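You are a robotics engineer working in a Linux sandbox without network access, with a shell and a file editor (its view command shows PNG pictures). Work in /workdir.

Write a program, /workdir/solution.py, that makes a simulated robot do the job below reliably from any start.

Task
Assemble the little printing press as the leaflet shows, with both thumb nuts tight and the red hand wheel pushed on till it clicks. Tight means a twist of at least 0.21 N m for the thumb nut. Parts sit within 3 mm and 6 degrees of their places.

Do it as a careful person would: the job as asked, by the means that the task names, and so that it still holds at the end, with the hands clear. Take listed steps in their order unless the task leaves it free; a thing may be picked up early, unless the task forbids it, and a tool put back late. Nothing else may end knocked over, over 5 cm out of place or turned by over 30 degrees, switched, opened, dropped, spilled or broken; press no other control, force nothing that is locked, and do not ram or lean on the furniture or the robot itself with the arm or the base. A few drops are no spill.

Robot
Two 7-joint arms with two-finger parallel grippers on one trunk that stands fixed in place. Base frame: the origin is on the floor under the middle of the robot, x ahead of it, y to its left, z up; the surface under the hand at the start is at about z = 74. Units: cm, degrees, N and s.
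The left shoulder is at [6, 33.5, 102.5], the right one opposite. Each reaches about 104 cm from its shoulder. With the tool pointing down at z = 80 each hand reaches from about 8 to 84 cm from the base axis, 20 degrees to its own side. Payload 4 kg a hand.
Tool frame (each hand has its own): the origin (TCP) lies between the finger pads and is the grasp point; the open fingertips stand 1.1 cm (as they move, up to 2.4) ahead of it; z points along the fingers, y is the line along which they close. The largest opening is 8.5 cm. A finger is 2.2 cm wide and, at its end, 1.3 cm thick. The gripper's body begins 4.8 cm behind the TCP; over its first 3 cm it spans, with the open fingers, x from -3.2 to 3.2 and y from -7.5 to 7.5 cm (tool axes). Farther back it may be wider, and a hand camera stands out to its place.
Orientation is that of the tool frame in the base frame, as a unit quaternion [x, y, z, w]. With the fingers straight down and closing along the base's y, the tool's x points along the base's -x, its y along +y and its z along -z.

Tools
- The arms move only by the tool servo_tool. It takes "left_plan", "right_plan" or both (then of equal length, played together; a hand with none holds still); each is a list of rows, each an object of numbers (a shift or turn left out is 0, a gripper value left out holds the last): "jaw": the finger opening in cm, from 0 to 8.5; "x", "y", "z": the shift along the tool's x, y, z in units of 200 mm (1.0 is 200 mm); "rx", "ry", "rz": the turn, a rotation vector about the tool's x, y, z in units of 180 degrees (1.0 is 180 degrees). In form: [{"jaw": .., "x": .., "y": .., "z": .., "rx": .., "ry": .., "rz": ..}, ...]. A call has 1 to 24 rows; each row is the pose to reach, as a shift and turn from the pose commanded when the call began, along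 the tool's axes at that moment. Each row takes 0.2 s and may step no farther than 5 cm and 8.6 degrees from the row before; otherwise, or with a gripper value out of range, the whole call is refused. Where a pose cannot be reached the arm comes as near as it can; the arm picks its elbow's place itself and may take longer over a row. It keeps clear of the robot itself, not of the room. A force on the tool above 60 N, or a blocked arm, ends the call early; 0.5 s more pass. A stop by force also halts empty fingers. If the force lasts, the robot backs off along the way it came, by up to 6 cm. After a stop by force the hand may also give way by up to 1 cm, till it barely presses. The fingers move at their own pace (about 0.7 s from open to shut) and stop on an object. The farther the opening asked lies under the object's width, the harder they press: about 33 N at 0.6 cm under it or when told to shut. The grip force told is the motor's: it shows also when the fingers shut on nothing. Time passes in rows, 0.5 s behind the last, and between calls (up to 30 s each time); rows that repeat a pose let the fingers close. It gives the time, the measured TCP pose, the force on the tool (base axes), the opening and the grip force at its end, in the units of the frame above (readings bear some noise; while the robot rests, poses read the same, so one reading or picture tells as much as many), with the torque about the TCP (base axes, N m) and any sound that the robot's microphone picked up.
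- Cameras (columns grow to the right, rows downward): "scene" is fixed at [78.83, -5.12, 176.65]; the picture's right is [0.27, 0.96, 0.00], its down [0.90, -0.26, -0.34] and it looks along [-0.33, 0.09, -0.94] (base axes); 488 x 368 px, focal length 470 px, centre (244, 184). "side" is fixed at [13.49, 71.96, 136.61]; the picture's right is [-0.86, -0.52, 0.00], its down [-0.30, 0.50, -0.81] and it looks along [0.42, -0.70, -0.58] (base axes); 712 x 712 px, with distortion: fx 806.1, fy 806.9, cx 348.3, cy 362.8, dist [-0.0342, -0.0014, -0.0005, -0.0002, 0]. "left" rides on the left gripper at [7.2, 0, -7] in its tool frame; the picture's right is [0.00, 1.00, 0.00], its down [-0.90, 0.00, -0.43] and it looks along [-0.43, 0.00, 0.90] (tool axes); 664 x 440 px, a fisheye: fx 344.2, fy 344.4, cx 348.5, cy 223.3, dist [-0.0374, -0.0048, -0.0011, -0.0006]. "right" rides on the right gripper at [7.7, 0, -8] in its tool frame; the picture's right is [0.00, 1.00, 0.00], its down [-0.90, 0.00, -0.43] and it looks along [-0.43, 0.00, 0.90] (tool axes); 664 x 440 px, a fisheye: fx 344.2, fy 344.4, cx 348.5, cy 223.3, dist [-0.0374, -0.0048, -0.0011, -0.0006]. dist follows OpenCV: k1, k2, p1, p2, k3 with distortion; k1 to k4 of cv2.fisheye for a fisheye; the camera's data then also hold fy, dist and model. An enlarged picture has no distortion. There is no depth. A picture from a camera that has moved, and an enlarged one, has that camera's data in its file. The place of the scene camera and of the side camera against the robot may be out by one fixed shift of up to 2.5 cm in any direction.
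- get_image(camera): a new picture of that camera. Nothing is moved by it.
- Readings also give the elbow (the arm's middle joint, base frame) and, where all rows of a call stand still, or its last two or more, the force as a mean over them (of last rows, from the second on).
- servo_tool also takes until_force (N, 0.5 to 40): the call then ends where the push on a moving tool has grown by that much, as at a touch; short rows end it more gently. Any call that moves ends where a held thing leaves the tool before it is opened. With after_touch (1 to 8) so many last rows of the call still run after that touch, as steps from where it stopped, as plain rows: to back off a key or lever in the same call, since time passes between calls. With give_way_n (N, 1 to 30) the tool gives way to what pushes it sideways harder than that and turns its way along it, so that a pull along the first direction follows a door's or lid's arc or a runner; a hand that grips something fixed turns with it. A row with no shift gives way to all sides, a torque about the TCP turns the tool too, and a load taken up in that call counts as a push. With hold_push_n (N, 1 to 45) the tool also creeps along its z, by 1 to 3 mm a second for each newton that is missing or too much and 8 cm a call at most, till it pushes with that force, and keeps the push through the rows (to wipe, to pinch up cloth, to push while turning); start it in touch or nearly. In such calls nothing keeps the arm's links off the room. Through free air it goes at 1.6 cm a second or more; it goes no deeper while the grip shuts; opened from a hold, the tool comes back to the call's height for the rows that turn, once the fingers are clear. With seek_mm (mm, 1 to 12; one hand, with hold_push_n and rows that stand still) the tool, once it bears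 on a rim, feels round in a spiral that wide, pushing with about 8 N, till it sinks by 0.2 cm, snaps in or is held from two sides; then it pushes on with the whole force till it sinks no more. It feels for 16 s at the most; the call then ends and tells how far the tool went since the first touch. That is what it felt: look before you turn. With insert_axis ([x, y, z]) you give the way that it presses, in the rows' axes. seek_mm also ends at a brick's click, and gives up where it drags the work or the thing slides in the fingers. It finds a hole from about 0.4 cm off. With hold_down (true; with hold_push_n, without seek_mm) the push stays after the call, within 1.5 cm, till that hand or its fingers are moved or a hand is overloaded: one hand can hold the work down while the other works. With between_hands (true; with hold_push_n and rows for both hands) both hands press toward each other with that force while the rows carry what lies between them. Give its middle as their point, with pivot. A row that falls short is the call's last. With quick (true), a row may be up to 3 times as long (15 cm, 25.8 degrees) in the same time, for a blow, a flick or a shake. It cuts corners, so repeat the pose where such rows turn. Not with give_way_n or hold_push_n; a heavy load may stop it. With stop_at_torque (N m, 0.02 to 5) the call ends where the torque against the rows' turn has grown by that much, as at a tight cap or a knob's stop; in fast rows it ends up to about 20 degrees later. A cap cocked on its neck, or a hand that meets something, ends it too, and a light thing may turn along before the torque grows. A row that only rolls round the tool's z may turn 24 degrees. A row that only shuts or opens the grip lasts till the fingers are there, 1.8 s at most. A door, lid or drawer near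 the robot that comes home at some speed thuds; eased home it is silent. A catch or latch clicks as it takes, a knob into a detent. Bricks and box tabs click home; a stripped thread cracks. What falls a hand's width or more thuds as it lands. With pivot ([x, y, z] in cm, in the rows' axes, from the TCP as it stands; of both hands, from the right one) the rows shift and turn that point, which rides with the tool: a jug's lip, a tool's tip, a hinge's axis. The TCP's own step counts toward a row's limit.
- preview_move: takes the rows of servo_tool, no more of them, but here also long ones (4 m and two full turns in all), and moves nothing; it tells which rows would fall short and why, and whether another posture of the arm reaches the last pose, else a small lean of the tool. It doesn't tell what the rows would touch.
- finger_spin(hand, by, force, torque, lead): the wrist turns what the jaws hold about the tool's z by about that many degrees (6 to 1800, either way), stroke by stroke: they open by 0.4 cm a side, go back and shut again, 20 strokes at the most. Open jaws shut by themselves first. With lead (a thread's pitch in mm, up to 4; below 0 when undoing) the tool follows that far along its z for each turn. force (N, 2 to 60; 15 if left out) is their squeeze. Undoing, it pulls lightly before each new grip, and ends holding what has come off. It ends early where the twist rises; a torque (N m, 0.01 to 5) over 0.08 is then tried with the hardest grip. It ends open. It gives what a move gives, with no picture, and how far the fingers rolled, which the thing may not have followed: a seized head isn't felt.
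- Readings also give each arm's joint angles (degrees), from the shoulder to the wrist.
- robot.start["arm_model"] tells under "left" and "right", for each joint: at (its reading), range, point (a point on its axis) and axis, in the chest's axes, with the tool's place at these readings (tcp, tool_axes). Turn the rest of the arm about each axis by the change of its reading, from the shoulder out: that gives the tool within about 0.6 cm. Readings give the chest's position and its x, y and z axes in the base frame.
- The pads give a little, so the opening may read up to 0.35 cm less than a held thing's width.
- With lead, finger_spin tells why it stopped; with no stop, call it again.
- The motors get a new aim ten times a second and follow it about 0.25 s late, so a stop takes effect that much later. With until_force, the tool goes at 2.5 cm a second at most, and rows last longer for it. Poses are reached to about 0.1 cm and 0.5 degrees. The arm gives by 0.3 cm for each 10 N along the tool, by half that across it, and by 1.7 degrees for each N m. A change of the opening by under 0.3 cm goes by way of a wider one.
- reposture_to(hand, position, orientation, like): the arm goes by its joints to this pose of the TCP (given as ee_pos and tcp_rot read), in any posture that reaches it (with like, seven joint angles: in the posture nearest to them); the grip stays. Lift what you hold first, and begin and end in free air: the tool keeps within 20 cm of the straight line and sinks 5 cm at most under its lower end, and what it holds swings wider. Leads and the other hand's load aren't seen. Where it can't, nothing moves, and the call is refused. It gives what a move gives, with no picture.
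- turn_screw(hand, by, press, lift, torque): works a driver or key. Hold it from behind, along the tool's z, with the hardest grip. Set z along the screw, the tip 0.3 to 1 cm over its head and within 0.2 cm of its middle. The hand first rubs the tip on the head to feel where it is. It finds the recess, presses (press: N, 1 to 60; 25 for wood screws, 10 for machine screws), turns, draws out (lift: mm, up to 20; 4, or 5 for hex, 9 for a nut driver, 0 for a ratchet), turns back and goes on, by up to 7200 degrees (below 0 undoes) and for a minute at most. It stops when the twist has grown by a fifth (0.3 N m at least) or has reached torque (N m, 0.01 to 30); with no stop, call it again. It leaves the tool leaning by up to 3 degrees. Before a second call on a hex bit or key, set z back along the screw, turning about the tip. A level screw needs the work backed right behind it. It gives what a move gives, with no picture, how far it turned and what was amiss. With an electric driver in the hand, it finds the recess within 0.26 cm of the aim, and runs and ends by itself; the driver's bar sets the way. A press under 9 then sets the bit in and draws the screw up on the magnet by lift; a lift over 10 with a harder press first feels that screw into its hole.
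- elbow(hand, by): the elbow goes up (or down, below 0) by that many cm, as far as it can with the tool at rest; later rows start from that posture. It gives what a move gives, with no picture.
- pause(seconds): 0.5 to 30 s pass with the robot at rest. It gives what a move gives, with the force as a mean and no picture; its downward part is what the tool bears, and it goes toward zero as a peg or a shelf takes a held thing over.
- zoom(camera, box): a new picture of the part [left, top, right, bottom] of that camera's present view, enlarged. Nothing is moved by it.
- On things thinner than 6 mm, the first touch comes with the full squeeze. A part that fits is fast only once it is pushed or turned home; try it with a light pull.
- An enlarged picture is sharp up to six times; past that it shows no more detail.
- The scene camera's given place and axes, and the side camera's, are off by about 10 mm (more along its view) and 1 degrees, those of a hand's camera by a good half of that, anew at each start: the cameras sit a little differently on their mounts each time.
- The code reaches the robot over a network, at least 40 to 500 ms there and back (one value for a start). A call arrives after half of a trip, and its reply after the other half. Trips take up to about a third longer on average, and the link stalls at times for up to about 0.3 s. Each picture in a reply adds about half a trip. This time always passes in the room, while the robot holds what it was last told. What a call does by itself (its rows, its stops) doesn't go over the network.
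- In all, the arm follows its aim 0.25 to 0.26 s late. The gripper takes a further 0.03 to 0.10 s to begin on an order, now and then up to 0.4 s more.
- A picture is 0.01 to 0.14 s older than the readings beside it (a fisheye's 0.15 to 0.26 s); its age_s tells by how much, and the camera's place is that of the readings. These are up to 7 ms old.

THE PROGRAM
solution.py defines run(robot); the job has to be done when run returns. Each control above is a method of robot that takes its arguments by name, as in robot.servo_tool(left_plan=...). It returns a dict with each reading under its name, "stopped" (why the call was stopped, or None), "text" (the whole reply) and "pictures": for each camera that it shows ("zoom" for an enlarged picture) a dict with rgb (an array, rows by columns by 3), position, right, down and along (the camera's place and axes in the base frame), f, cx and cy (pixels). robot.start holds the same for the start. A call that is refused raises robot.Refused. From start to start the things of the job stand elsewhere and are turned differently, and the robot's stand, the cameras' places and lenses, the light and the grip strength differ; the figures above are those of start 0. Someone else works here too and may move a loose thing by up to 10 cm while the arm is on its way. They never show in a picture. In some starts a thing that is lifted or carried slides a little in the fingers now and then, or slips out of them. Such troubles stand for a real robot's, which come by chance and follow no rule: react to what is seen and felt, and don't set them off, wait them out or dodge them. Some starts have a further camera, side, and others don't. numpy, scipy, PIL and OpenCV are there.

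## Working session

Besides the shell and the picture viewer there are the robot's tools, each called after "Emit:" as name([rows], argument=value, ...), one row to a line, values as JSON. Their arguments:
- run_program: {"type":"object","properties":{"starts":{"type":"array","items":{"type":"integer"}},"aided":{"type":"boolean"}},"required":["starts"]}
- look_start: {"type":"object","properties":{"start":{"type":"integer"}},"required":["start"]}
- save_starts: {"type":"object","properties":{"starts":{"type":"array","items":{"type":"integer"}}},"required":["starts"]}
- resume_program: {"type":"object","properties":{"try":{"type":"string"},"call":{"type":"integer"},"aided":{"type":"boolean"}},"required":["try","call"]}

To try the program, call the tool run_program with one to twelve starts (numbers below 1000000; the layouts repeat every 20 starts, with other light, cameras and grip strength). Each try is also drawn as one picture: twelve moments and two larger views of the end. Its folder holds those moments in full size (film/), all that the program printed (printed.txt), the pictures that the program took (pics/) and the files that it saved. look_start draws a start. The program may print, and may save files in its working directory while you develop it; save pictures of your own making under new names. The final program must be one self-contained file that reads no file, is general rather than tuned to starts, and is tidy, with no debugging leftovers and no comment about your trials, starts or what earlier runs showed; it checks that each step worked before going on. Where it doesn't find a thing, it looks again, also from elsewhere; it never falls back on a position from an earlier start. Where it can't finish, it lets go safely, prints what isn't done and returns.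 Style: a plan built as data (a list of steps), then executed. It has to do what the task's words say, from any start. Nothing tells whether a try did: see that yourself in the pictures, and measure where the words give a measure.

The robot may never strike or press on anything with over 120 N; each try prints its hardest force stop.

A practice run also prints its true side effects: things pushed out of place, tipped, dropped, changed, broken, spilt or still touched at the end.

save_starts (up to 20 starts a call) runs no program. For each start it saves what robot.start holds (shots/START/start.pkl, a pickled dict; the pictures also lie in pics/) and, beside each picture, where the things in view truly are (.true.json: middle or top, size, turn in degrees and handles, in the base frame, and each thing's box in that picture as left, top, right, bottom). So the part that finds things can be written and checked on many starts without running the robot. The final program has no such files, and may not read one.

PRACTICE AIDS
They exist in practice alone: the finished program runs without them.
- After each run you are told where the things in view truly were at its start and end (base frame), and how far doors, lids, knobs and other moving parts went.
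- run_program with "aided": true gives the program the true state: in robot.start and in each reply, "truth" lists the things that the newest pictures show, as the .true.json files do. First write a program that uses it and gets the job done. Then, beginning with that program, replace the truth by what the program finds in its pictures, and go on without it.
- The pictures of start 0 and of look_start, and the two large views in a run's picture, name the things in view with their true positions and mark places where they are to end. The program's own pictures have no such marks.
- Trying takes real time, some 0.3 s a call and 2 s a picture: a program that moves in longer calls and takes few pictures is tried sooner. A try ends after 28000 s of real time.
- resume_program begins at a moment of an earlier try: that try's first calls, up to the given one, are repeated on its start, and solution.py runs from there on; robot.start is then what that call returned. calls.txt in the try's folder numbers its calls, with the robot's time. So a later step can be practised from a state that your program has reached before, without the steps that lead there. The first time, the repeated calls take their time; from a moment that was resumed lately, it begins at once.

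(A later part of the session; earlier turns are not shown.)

```bash
cd /workdir; ls; ls src dev runs; wc -l src/*.py; cat dev/build.sh; cat dev/resume.py
```

```text
dev
pics
runs
shots
solution.py
src
start0
dev:
build.sh
collect.py
core.py
ed.py
exp1.py
exp2.py
exp3.py
expb.py
fitbear.py
fitframe.py
fitparts.py
hook.py
lib0.py
lib1.py
logs.py
mont.py
n.sh
resume.py
shapefit.py
src_v4
stats.py
t_flip.py
t_grasp.py
t_hand.py
t_ident.py
t_right.py
vis.py

runs:
002_start0
003_start0
005_start0
006_start0
007_start0
008_start0
009_start0
010_start100
010_start101
010_start102
010_start103
010_start104
010_start105
010_start106
010_start107
010_start108
010_start109
010_start112
010_start116
011_start120
011_start124
011_start127
011_start129
012_start140
012_start141
012_start142
012_start143
012_start145
012_start146
012_start148
012_start149
012_start150
012_start151
012_start152
012_start154
013_start160
013_start161
013_start162
013_start163
013_start164
013_start165
013_start167
013_start168
013_start170
013_start171
013_start173
013_start175
014_start180
014_start181
014_start182
014_start183
014_start184
014_start185
014_start186
014_start187
014_start188
014_start189
014_start190
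014_start191

src:
a_geo.py
b_view.py
c_models.py
d_arm.py
e_bench.py
f_job.py
  167 src/a_geo.py
  402 src/b_view.py
  208 src/c_models.py
  264 src/d_arm.py
  318 src/e_bench.py
  485 src/f_job.py
 1844 total
#!/bin/bash
# build.sh [extra.py] ; REPLAY="('folder',n)" optional; CLEAN=1 for the bare program
cd /workdir
if [ -n "$CLEAN" ]; then cat src/[a-z]_*.py | grep -v '#DBG$' > solution.py; exit; fi
{ cat src/[a-z]_*.py; [ -n "$1" ] && cat $1; echo "REPLAY=${REPLAY:-None}; DROPS=${DROPS:-None}; CAP=${CAP:-3000}"; cat dev/hook.py; } > solution.py

# ---- development: go on from a logged moment; RESUME=(folder, first step, last step, near)
def run(robot):
    import re
    folder, first, last, near = RESUME
    entries = _entries(folder + '/log.pkl')
    now, robot.start = robot.start, next(entries)
    B = Assembler(robot)
    notes = open(folder + '/notes.txt').read().split('\n')
    calls = {int(m[1]): m[2] for l in notes for m in [re.match(r'#(\d+) \S+ calibration (\w+) \S+ \S+ \[.*?\] (0.[6-9]|0.5[6-9])', l)] if m}
    arms, views = {a.name: a for a in B.arms}, dict(left=[], right=[])
    for n, (name, kw, r) in enumerate(entries, 1):
        if n > max(calls): break
        B.arms[0].readings.update(r)
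        if n in calls:
            p = r['pictures']['zoom']; views[calls[n]].append(arms[calls[n]].view_of(dict(p, rgb=cv2.imdecode(p['rgb'], 1))))
    for l in notes:
        m = re.match(r'#(\d+) \S+ calibrated (\w+) \[(.*?)\] \[(.*?)\] \[(.*?)\]', l)
        if m:
            p, r, d = [np.array(m[k].split(), float) for k in (3, 4, 5)]; arm = arms[m[2]]
            arm.mount = arm.stated_mount @ pose(d)
            T = fit(FRAME, pose(p, spin(np.radians(r))), views[m[2]], (0.5, 0.4, 0.3, 0.2, 0.12, 0.08, 0.06), calibrate=True)
            arm.board = np.median([board_colour(v, T) for v in views[m[2]]], axis=0); B.frame = B.board = shift(*T[:3, 3]) @ turn('z', heading(T))
        m = re.match(r'#\d+ \S+ frame \[.*leaflet \[(.*?)\] (\S+)', l)
        if m: B.leaflet = pose(np.array(m[1].split(), float)) @ turn('z', float(m[2]))
    B.arms[0].command('pause', seconds=0.5)
    for s in PLAN[:first]: B.seated.append((s.part, inv(B.frame) @ B.seat(s)))
    B.remap()
    for a in B.arms:
        a.set_jaw(a.gap + 1); B.park(a)
    if near:
        _locate = B.locate
        def once(part, n=None, lost=False):
            B.locate = _locate
            return _locate(part, np.array(near, float))
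        B.locate = once
    if 'scenario' in globals(): return scenario(B)
    for s in PLAN[first:last + 1]:
        note('STEP', s.words); B.carry_out(s)
    B.stand_clear()
```

```bash
cd /workdir; cat src/a_geo.py src/b_view.py
```

```text
"""Assembles the little printing press as its leaflet shows.

The hand cameras are calibrated on the press frame. Each part is then found by colour, measured by
fitting its edges, picked up, measured again in the fingers, set in under a force guard and checked.
Poses are 4 x 4 matrices; units are cm, degrees, N and N m.
"""
from dataclasses import dataclass
from functools import lru_cache
from itertools import islice, permutations, product

import cv2
import numpy as np
from scipy.spatial import ConvexHull
from scipy.spatial.transform import Rotation

inv, norm = np.linalg.inv, np.linalg.norm
X, Y, UP = np.eye(3)


class Setback(Exception):
    """A step did not work out this time."""


class DeadEnd(Exception):
    """Trying again will not help."""


# ---------------------------------------------------------------------------------------- geometry

def pose(position=(0, 0, 0), axes=np.eye(3)):
    T = np.eye(4)
    T[:3, :3], T[:3, 3] = axes, position
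    return T


def shift(x=0.0, y=0.0, z=0.0):
    return pose((x, y, z))


def spin(vector):
    return cv2.Rodrigues(np.asarray(vector, float))[0]


def turn(axis, degrees):
    return pose(axes=spin(np.eye(3)["xyz".index(axis)] * np.radians(degrees)))


def rotvec(axes):
    return Rotation.from_matrix(axes[:3, :3]).as_rotvec()


def angle(a, b):
    """The angle between the orientations of two poses."""
    return np.degrees(np.arccos(np.clip(((a[:3, :3] * b[:3, :3]).sum() - 1) / 2, -1, 1)))


def heading(T):
    """The turn about the vertical that is contained in a rotation."""
    x, y, z, w = Rotation.from_matrix(T[:3, :3]).as_quat()
    return (np.degrees(2 * np.arctan2(z, w)) + 180) % 360 - 180


def tilt(direction):
    """How far a direction leans from straight up."""
    return np.degrees(np.arccos(np.clip(direction[2], -1, 1)))


def aligning(source, target):
    """The least turn that takes one direction into another."""
    return pose(axes=Rotation.align_vectors([target], [source])[0].as_matrix())


def apart(a, b):
    return norm(a[:3, 3] - b[:3, 3])


def apply(T, points):
    return np.asarray(points, float) @ T[:3, :3].T + T[:3, 3]


def unit(vectors):
    return vectors / np.maximum(norm(vectors, axis=-1, keepdims=True), 1e-9)


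def box(xs, ys, zs):
    return np.array(list(product(xs, ys, zs)), float)


def prism(xs, outline):
    return np.array([(x, y, z) for x in xs for y, z in outline], float)


def lathe(profile, axis="z", centre=(0, 0, 0), sides=36):
    a = (np.arange(sides) + 0.5) * 2 * np.pi / sides
    points = np.vstack([np.c_[r * np.cos(a), r * np.sin(a), np.full(sides, h)] for h, r in profile])
    return np.roll(points, "xyz".index(axis) + 1, axis=1) + centre


def oblong(xs, ys, z):
    return box(xs, ys, [z])[[0, 1, 3, 2]]


class Shape:
    """A body of convex pieces, with sample points along its edges and along marks on its faces."""

    def __init__(self, pieces, marks=(), spacing=0.2):
        self.pieces, self.corners, self.planes = pieces, np.vstack(pieces), []
        self.radius = norm(self.corners, axis=1).max()
        self.spheres = [(piece.mean(0), norm(piece - piece.mean(0), axis=1).max()) for piece in pieces]
        edges = []
        for corners in pieces:
            hull = ConvexHull(corners)
            self.planes.append(np.unique(hull.equations.round(5), axis=0))
            normals = hull.equations[:, :3]
            edges += [(*corners[np.delete(hull.simplices[i], c)], normals[i], normals[j])
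                      for (i, c), j in np.ndenumerate(hull.neighbors)
                      if j > i and normals[i] @ normals[j] < 0.9999]
        samples = self._sampled(edges, spacing)
        points, _, first, second = samples
        buried = self.holds(points + 0.02 * first - 0.004 * second)
        buried |= self.holds(points + 0.02 * second - 0.004 * first)
        samples = samples[:, ~buried]
        for loop, normal in marks:
            lines = [(a, b, normal, normal) for a, b in zip(loop, np.roll(loop, -1, 0))]
            samples = np.concatenate([samples, self._sampled(lines, spacing)], axis=1)
        self.points, self.tangents, self.first, self.second = samples
        bend = (self.first * self.second).sum(1)
        self.sharp = (bend < 0.6) | (bend > 0.9999)

    @staticmethod
    def _sampled(edges, spacing):
        rows = []
        for a, b, first, second in edges:
            count = max(1, round(norm(b - a) / spacing))
            along = unit(b - a)
            rows += [(a + (b - a) * (i + 0.5) / count, along, first, second) for i in range(count)]
        return np.array(rows, float).transpose(1, 0, 2)

    def holds(self, points, depth=0.0):
        return np.any([(points @ p[:, :3].T + p[:, 3]).max(1) < -depth for p in self.planes], axis=0)

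    def entries(self, origins, directions, margin=0.0):
        """How many of its lengths each ray runs until it enters the body; infinite for a miss."""
        nearest, directions = np.full(len(origins), np.inf), np.broadcast_to(directions, origins.shape)
        rays = unit(directions)
        for planes, (centre, radius) in zip(self.planes, self.spheres):
            offsets = centre - origins
            near = np.flatnonzero((offsets ** 2).sum(1) - (offsets * rays).sum(1) ** 2 < (radius + 0.3) ** 2)
            if len(near):
                outside = origins[near] @ planes[:, :3].T + planes[:, 3] - margin
                rate = directions[near] @ planes[:, :3].T
                crossing = -outside / np.where(rate == 0, 1e-12, rate)
                enter = np.where(rate < 0, crossing, 0).max(1).clip(0)
                leave = np.where(rate >= 0, crossing, np.inf).min(1)
                nearest[near] = np.minimum(nearest[near], np.where(enter < leave, enter, np.inf))
        return nearest

    def hides(self, eye, points, margin=-0.012):
        return self.entries(points, eye - points, margin) < 1

    def visible(self, eye):
        """Which edge samples an eye sees as outline or as a sharp edge."""
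        sight = eye - self.points
        a, b = (sight * self.first).sum(1), (sight * self.second).sum(1)
        index = np.flatnonzero((a * b < 0) | (self.sharp & (a > 0) & (b > 0)))
        return index[~self.hides(eye, self.points[index])]


# ------------------------------------------------------------------------------------------ vision

def to_pixels(lens, points):
    """Projects points given in the camera's own axes."""
    x, y, z = np.moveaxis(points, -1, 0)
    if lens.get("model") == "fisheye":
        r = np.maximum(np.hypot(x, y), 1e-9)
        theta = np.minimum(np.arctan2(r, z), 1.4)
        gain = theta * np.polyval([*lens["dist"][::-1], 1], theta ** 2) / r
    else:
        gain = 1 / np.maximum(z, 1e-3)
    return np.stack([lens["cx"] - 0.5 + lens["f"] * x * gain,
                     lens["cy"] - 0.5 + lens.get("fy", lens["f"]) * y * gain], axis=-1)


def camera_pose(picture):
    axes = np.c_[picture["right"], picture["down"], picture["along"]]
    return pose(picture["position"], Rotation.from_matrix(axes).as_matrix())


def sample(image, pixels):
    pixels = pixels.astype(np.float32)
    return cv2.remap(image, pixels[..., 0], pixels[..., 1], cv2.INTER_LINEAR,
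                     borderMode=cv2.BORDER_REPLICATE)


class View:
    """A picture, the pose of the arm's tool (or of the fixed camera) and the bodies that may hide things."""

    def __init__(self, picture, arm, tool, blockers):
        self.picture, self.arm, self.tool, self.blockers = picture, arm, tool, blockers
        self.rgb = cv2.GaussianBlur(picture["rgb"].astype(np.float32), (0, 0), 0.9)
        self.tone = np.sqrt(self.rgb / 255 + 0.02)
        self.size = np.array(self.rgb.shape[1::-1])

    @property
    def camera(self):
        return self.tool @ self.arm.mount if self.arm else self.tool

    @property
    def eye(self):
        return self.camera[:3, 3]

    def project(self, points):
        return to_pixels(self.picture, apply(inv(self.camera), points))

    def scale(self, point):
        """Pixels per cm at a point."""
        return self.picture["f"] / norm(point - self.eye)

    def frames(self, points):
        pixels = self.project(points)
        return ((pixels > 5) & (pixels < self.size - 6)).all(-1)

    def sees(self, points):
        free = self.frames(points)
        for shape, T in self.blockers:
            free &= ~shape.hides(apply(inv(T), self.eye), apply(inv(T), points), 0.0)
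        return free

    def edges(self, shape, T, reach):
        """For the shape's visible edge samples: where they are, the way across each edge, how far
        that way the picture's own edge lies, and how clear it is."""
        index = shape.visible(apply(inv(T), self.eye))
        index = index[self.sees(apply(T, shape.points[index]))]
        if not len(index):
            return np.zeros((0, 3)), np.zeros((0, 3)), np.zeros(0), np.zeros(0)
        points, tangents = apply(T, shape.points[index]), shape.tangents[index] @ T[:3, :3].T
        across = unit(np.cross(points - self.eye, tangents))
        pixels = self.project(points)
        along = unit(self.project(points + 0.01 * tangents) - pixels)
        normal = along[:, ::-1] * [1, -1]
        scale = ((self.project(points + 0.01 * across) - pixels) * normal).sum(1) / 0.01
        span = max(1.5, reach * np.abs(scale).mean())
        steps = np.arange(-np.ceil(span) - 2, np.ceil(span) + 2.1, 0.5)
        lines = pixels[:, None] + steps[:, None] * normal[:, None]
        profile = sum(sample(self.tone, lines + side * along[:, None]) for side in (-1.5, 0, 1.5)) / 3
        slope = norm(profile[:, 2:] - profile[:, :-2], axis=2)
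        before, here, after, steps = slope[:, :-2], slope[:, 1:-1], slope[:, 2:], steps[2:-2]
        merit = np.minimum(here, 0.1 + 0.2 * here) * np.exp(-0.7 * (steps / span) ** 2)
        merit *= (here >= after) & (here > before)
        best = np.arange(len(index)), merit.argmax(1)
        curve = np.minimum(before[best] - 2 * here[best] + after[best], -1e-6)
        offset = steps[best[1]] + 0.25 * (before[best] - after[best]) / curve
        return points, across, offset / scale, np.clip(here[best] / 0.04, 0, 1) * (merit[best] > 0)


def fit(shape, T, views, reaches, stiffness=0.0, axes=np.eye(3), calibrate=False):
    """Moves a shape until its edges lie on those in the views. The stiffness holds its shifts and
    turns along the given axes back; with calibrate, the camera's mount is fitted along with it."""
    count = 12 if calibrate else 6
    hold = np.r_[np.broadcast_to(stiffness, 6), np.zeros(count - 6)]
    moved = np.zeros(count)
    for reach in reaches:
        rows, offsets, weights = [], [], []
        for view in views:
            points, across, offset, clarity = view.edges(shape, T, reach)
            row = [across @ axes, np.cross(points - T[:3, 3], across) @ axes]
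            if calibrate:
                own = view.camera[:3, :3]
                row += [-across @ own, -np.cross(points - view.eye, across) @ own]
            rows.append(np.hstack(row))
            offsets.append(offset)
            weights.append(clarity)
        J, offset, clarity = np.vstack(rows), np.hstack(offsets), np.hstack(weights)
        step = np.zeros(count)
        for power in (1, 1, 2, 2, 2):
            weight = clarity / (1 + ((offset - J @ step) / (0.3 * reach)) ** 2) ** power
            step = np.linalg.solve(J.T @ (J * weight[:, None]) + np.diag(hold + 0.05),
                                   J.T @ (weight * offset) - hold * moved)
        moved += step
        T = pose(T[:3, 3] + axes @ step[:3], spin(axes @ step[3:6]) @ T[:3, :3])
        if calibrate:
            views[0].arm.mount = views[0].arm.mount @ pose(step[6:9], spin(step[9:]))
    return T


def agreement(shape, T, views, tolerance=0.05):
    """For each visible edge sample of a shape, how well the pictures bear it out, from 0 to 1."""
    offset, clarity = np.hstack([view.edges(shape, T, 2 * tolerance)[2:] for view in views])
    return np.minimum(2 * clarity, 1) * np.exp(-(offset / tolerance) ** 2)


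def support(shape, T, views, tolerance=0.05):
    """The share of a shape's visible edges that the pictures bear out."""
    agreed = agreement(shape, T, views, tolerance)
    return agreed.sum() / max(len(agreed), 25)


def best_fit(shape, guesses, views, stiffness, axes=np.eye(3)):
    """Fits a shape from one guess after another until the pictures bear it out well; gives the best
    pose and its support."""
    best = None, -1.0
    for rank, guess in enumerate(guesses):
        T = fit(shape, guess, views, (0.3, 0.2, 0.12, 0.08, 0.05, 0.05), stiffness, axes)
        best = max(best, (T, support(shape, T, views, 0.04) - 0.04 * (rank > 0)), key=lambda pair: pair[1])
        if best[1] > 0.8:
            break
    return best


def is_deep_green(rgb):
    return (rgb[..., 1] + 8 > 1.13 * (rgb[..., 0] + 8)) & (rgb[..., 1] > 25)


def board_colour(view, frame):
    """The colour that the beige board under the press frame has in this picture."""
    around = box(np.arange(-11, 19.1), np.arange(-38, 38.1), [0])
    around = apply(frame, around[(np.abs(around[:, 0]) > 7) | (np.abs(around[:, 1]) > 10.5)])
    colours = sample(view.rgb, view.project(around)[None])[0]
    colours = colours[view.sees(around) & ~is_deep_green(colours)]
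    return np.median(colours if len(colours) > 30 else view.rgb.reshape(-1, 3), axis=0)


def coloured(rgb, board, name):
    """Which pixels have the named colour, judged against the board's to allow for the light."""
    red, green, blue = np.moveaxis(np.log((rgb + 8) / (board + 8)), -1, 0)
    return COLOURS[name](green, green - red, blue - green)


COLOURS = {
    "ground": lambda light, greener, bluer: (np.abs(light + 0.15) < 0.6) & (np.abs(bluer + 0.03) < 0.13) & (greener < 0.07) & (greener > -0.33),
    "green": lambda light, greener, bluer: greener - 0.4 * np.abs(bluer) > 0.08,
    "yellow": lambda light, greener, bluer: (bluer < -0.24) & (greener > -0.55),
    "red": lambda light, greener, bluer: (greener < -0.4) & (bluer > -0.15),
    "black": lambda light, greener, bluer: (light < -0.5) & (bluer > 0.06) & (np.abs(greener - 0.05) < 0.12),
    "white": lambda light, greener, bluer: (light > -0.05) & (bluer > 0.085),
    "grey": lambda light, greener, bluer: (light > -0.9) & (bluer > 0.085) & (np.abs(greener - 0.07) < 0.1),
}


def hull_measures(pixels):
    moments = cv2.moments(cv2.convexHull(pixels.astype(np.float32)))
    return np.array([moments["m10"], moments["m01"]]) / moments["m00"], moments["m00"]


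def frame_in(view, T):
    """The press frame's pose from one enlarged picture, beginning with its green silhouette."""
    green = coloured(view.rgb, board_colour(view, T), "green").astype(np.uint8)
    green = cv2.morphologyEx(green, cv2.MORPH_OPEN, np.ones((7, 7)))
    outlines = cv2.findContours(green, cv2.RETR_EXTERNAL, cv2.CHAIN_APPROX_NONE)[0]
    if not outlines:
        return T, 0.0
    middle, area = hull_measures(max(outlines, key=cv2.contourArea)[:, 0])
    casting = FRAME.corners[FRAME.corners[:, 2] < 9.9]
    best = T, 0.0
    for yaw in (0, 8, -8, 18, -18, 30, -30, 45, -45):
        guess = T @ turn("z", yaw)
        for _ in range(6):
            drawn, drawn_area = hull_measures(view.project(apply(guess, casting)))
            centre = apply(inv(view.camera), apply(guess, (0, 0, 3)))
            slide = np.r_[(middle - drawn) * centre[2] / view.picture["f"], 0]
            step = (centre + slide) * np.clip(np.sqrt(drawn_area / area), 0.9, 1.1) - centre
            guess = pose(view.camera[:3, :3] @ step) @ guess
        guess = fit(FRAME, guess, [view], (0.6, 0.5, 0.4), (0, 0, 0, 3e4, 3e4, 0))
        guess = fit(FRAME, guess, [view], (0.3, 0.2, 0.12, 0.08))
        best = max(best, (guess, support(FRAME, guess, [view], 0.07)), key=lambda pair: pair[1])
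        if best[1] > 0.6:
            break
    return best


class Plan:
    """A level grid over part of the table, onto which pictures are laid."""

    def __init__(self, centre, half_sizes, cell):
        self.cell = cell
        offsets = [cell * np.arange(-round(half / cell), round(half / cell) + 1) for half in half_sizes]
        self.points = np.dstack(np.meshgrid(*offsets, [0.0], indexing="ij")) + centre
        self.shape = self.points.shape[:2]

    def laid(self, view, image):
        return sample(image.astype(np.float32), view.project(self.points))

    def seen(self, view, bodies=()):
        """Which cells a picture shows, leaving out the silhouettes of its blockers and of the bodies."""
        hidden, origin = np.zeros(self.shape, np.uint8), self.points[0, 0]
        for shape, T in view.blockers + list(bodies):
            for corners in shape.pieces:
                rays = apply(T, corners) - view.eye
                spots = view.eye + rays * (origin[2] - view.eye[2]) / np.minimum(rays[:, 2:], -0.5)
                cells = np.rint((spots - origin)[:, 1::-1] / self.cell).astype(np.int32)
                cv2.fillConvexPoly(hidden, cv2.convexHull(cells), 1)
        return view.frames(self.points) & (cv2.dilate(hidden, np.ones((3, 3))) == 0)

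    def share(self, image, yaw, outer, inner=(0, 0), ahead=0.0):
        """The mean of a map over a turned rectangle, less an inner one, round every cell."""
        count = int(np.ceil((norm(outer) / 2 + abs(ahead)) / self.cell))
        x, y = np.mgrid[-count:count + 1, -count:count + 1] * self.cell
        c, s = np.cos(np.radians(yaw)), np.sin(np.radians(yaw))
        along, across = 2 * np.abs(c * x + s * y - ahead), 2 * np.abs(c * y - s * x)
        kernel = (along <= outer[0]) & (across <= outer[1]) & ~((along < inner[0]) & (across < inner[1]))
        return cv2.filter2D(image, -1, kernel / kernel.sum(), borderType=cv2.BORDER_CONSTANT)

    def peaks(self, scores, least, spacing):
        """The best places of a map, best first."""
        scores, found = scores.copy(), []
        while scores.max() > least and len(found) < 6:
            found.append((scores.max(), self.points[np.unravel_index(scores.argmax(), self.shape)]))
            scores[norm(self.points - found[-1][1], axis=2) < spacing] = 0
        return found


def sightings(part, views, plan, frame, bodies):
    """Where patches of the part's colour and size show in whole pictures, the likeliest first."""
    best = np.zeros(plan.shape)
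    patch = np.array(part.patch)
    for view in views:
        usable, board = plan.seen(view, bodies), board_colour(view, frame)
        own, ground = (plan.laid(view, coloured(view.rgb, board, name)) * usable for name in (part.colour, "ground"))
        ground = np.maximum(ground, 0.6 * ~usable).astype(np.float32)
        steepness = unit(view.eye - plan.points)[..., 2]
        for yaw in range(0, 180, 15) if patch[0] != patch[1] else (0,):
            inside = plan.share(own, yaw, patch)
            alike, bare = (plan.share(image, yaw, patch + 5, patch + 2.4) for image in (own, ground))
            best = np.maximum(best, (inside - 2 * alike) * (0.3 + 0.7 * bare) * (0.4 + 0.6 * steepness))
    return [place for _, place in plan.peaks(best, 0.2, 0.5 * patch[0] + 1.2)]


def changes(before, after, spots, near):
    """Of the spots, those at which two pictures of the fixed camera differ, the large and near ones first."""
    changed = norm(after.tone - before.tone, axis=2) > 0.045
    changed = cv2.morphologyEx(changed.astype(np.uint8), cv2.MORPH_CLOSE, np.ones((5, 5)))
    _, _, sizes, middles = cv2.connectedComponentsWithStats(changed)
    pixels, found = after.project(spots), []
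    for size, middle in zip(sizes[1:, cv2.CC_STAT_AREA], middles[1:]):
        misses = norm(pixels - middle, axis=1)
        if size >= 8 and misses.min() < 4:
            place = spots[np.argmin(misses - 0.3 * spots[:, 2])]
            found.append((norm((place - near)[:2]) - 0.3 * min(size, 50), place))
            note("  change", place, size) #DBG
    return [place for _, place in sorted(found, key=lambda pair: pair[0])]


def frame_among(views, plan):
    """The press frame's rough pose: the patch of deep green that is as large as its base."""
    seen = [plan.seen(view) for view in views]
    green = sum(plan.laid(view, is_deep_green(view.rgb)) * mask for view, mask in zip(views, seen))
    green = (green / np.maximum(sum(seen), 1)).astype(np.float32)
    found = []
    for yaw in range(-90, 90, 3):
        scores = plan.share(green, yaw, (12, 19)) - plan.share(green, yaw, (16, 23), (12, 19))
        found += [(score, shift(*place[:2], BOARD_LEVEL) @ turn("z", yaw))
                  for score, place in plan.peaks(scores, 0.35, 200)]
    return max(found, key=lambda pair: pair[0], default=(0, None))[1]


def leaflet_in(views, plan, frame):
    """The pose of the leaflet's foot: a long white strip with bare ground before it and beside it."""
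    white = np.max([plan.laid(view, coloured(view.rgb, board_colour(view, frame), "white")) * plan.seen(view)
                    for view in views], axis=0)
    found = []
    for yaw in heading(frame) + np.arange(-12, 13, 2):
        scores = plan.share(white, yaw, (1.5, 42), ahead=0.75) - plan.share(white, yaw, (1.5, 42), ahead=-1.0)
        scores -= 0.3 * plan.share(white, yaw, (1.5, 48), (2, 43), ahead=0.75)
        found += [(score, pose(place) @ turn("z", yaw)) for score, place in plan.peaks(scores, 0.55, 100)]
    return max(found, key=lambda pair: pair[0], default=(0, None))[1]


def edge_responses(image):
    """For eight directions, how near each cell lies to an edge across that direction."""
    dx, dy = np.gradient(image, axis=(0, 1))
    slopes = [norm(np.cos(a) * dx + np.sin(a) * dy, axis=2) for a in np.arange(8) * np.pi / 8]
    maps = []
    for k, slope in enumerate(slopes):
        edge = np.clip((slope - 1.5 * slopes[k - 4]) / 0.035, 0, 1).astype(np.float32)
        maps.append(np.maximum.reduce([weight * cv2.dilate(edge, np.ones((size, size)))
                                       for size, weight in ((1, 1.0), (3, 0.85), (5, 0.45))]))
    return np.array(maps) - 0.5 * np.mean(maps, axis=0)


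def search(shape, views, centre, guesses, scope):
    """Slides each guess (axes, and heights to try) over a level plane round the centre; gives the
    poses that match the pictures' edges best."""
    cell = max(0.08, shape.radius / 45)
    plan = Plan(centre, [1.3 * shape.radius + scope + 1.5] * 2, cell)
    maps = [edge_responses(plan.laid(view, cv2.GaussianBlur(view.tone, (0, 0), 0.4 * cell * view.scale(centre))))
            for view in views]
    slides = np.array(list(product(range(-int(scope / cell), int(scope / cell) + 1, 2), repeat=2)))
    flat_slides = slides[:, 0] * plan.shape[1] + slides[:, 1]
    ranked = []
    for axes, heights in guesses:
        outlines = []
        for view in views:
            index = shape.visible(axes.T @ (view.eye - centre))
            index = index[np.linspace(0, len(index) - 1, 70).astype(int)]
            outlines.append((shape.points[index] @ axes.T, shape.tangents[index] @ axes.T))
        for height in heights:
            place, scores = np.r_[centre[:2], height], 0.0
            for view, responses, (points, tangents) in zip(views, maps, outlines):
                rays = points + place - view.eye
                spots = view.eye + rays * (centre[2] - view.eye[2]) / rays[:, 2:]
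                cells = np.rint((spots - plan.points[0, 0])[:, :2] / cell).astype(int)
                across = np.cross(rays, tangents)
                bins = np.rint(np.arctan2(across[:, 1], across[:, 0]) * 8 / np.pi).astype(int) % 8
                flat = (bins * plan.shape[0] + cells[:, 0]) * plan.shape[1] + cells[:, 1]
                scores = scores + responses.take(flat[:, None] + flat_slides, mode="clip").mean(0)
            ranked.append((scores.max(), pose(place + np.r_[slides[scores.argmax()] * cell, 0], axes)))
    return [T for _, T in sorted(ranked, key=lambda pair: -pair[0])]


def likeness(part, T, views):
    """How much speaks for a part at a pose in all, and the share of its edges and colour that does."""
    body = part.shape.pieces[0]
    inner = apply(T, 0.4 * body.mean(0) + 0.6 * body)
    shares = []
    for view in views:
        board = view.arm.board * np.median(view.rgb[::8, ::8, 1]) / view.arm.board[1]
        colours = sample(view.rgb, view.project(np.r_[inner, (inner + T[:3, 3]) / 2])[None])
        shares.append(np.any([coloured(colours, board, name) for name in part.hues], axis=0).mean())
    agreed = agreement(part.shape, T, views) * min(1.0, 0.4 + 1.5 * np.mean(shares))
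    return (agreed - 0.3).sum(), agreed.sum() / max(len(agreed), 0.3 * part.shape.sharp.sum())


def identify(part, views, centre, levels, scope, possible):
    """Finds a part near the centre, resting on one of the levels: upright, on another side, or aslant.
    Gives its pose and how well that is borne out."""
    def weigh(poses):
        return [(*likeness(part, T, views), T) for T in poses if possible(part, T, 0.25)]

    ranked = [(-np.inf, 0.0, pose(centre))]
    for ups in part.attitudes():
        guesses = []
        for up in ups:
            heights = np.array(levels) - (part.shape.corners @ up).min()
            guesses += [((turn("z", yaw) @ aligning(up, UP))[:3, :3], heights) for yaw in part.yaws(up)]
        hits = islice((T for T in search(part.shape, views, centre, guesses, scope) if possible(part, T, 0.45)), 8)
        hits = [fit(part.shape, T, views, (0.35, 0.25), (0, 0, 0, 20, 20, 0)) for T in hits]
        ranked += weigh(fit(part.shape, T, views, (0.2, 0.12, 0.08, 0.06)) for T in hits)
        ranked += weigh(fit(part.shape, T, views, (0.3, 0.3, 0.2, 0.2, 0.12, 0.08, 0.06))
                        for T in max(ranked, key=lambda hit: hit[0])[2] @ np.array(HALF_TURNS))
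        _, score, T = max(ranked, key=lambda hit: hit[0])
        if score > part.sure:
            break
    return part.righted(T, views), score


class Clutter:
    """Where whole pictures show bare ground, and so where loose things may be."""

    def __init__(self, views, board):
        self.plan = Plan(apply(board, (4, 0, 0)), (34, 62), 0.2)
        self.maps = []
        for view in views:
            bare = self.plan.laid(view, coloured(view.rgb, board_colour(view, board), "ground")) > 0.5
            self.maps.append((view.eye, np.pad(self.plan.seen(view) * np.where(bare, 2, 1).astype(np.uint8), 1)))

    def at(self, points):
        """Which points may lie inside something: pictures show them, but none shows bare ground behind."""
        origin, shown = self.plan.points[0, 0], np.zeros(len(points), np.uint8)
        for eye, kinds in self.maps:
            rays = points - eye
            spots = eye + rays * (origin[2] - eye[2]) / np.minimum(rays[:, 2:], -0.5)
            cells = np.rint((spots - origin)[:, :2] / self.plan.cell).astype(int) + 1
            shown = np.maximum(shown, kinds[tuple(cells.clip(0, np.array(kinds.shape) - 1).T)])
        return shown == 1

    def cost(self, points):
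        """A cost for how many of a hand's points may strike loose things."""
        count = self.at(points[points[:, 2] < self.plan.points[0, 0, 2] + 6.5]).sum()
        return 0.5 * count + 3 * max(count - 5, 0)
```

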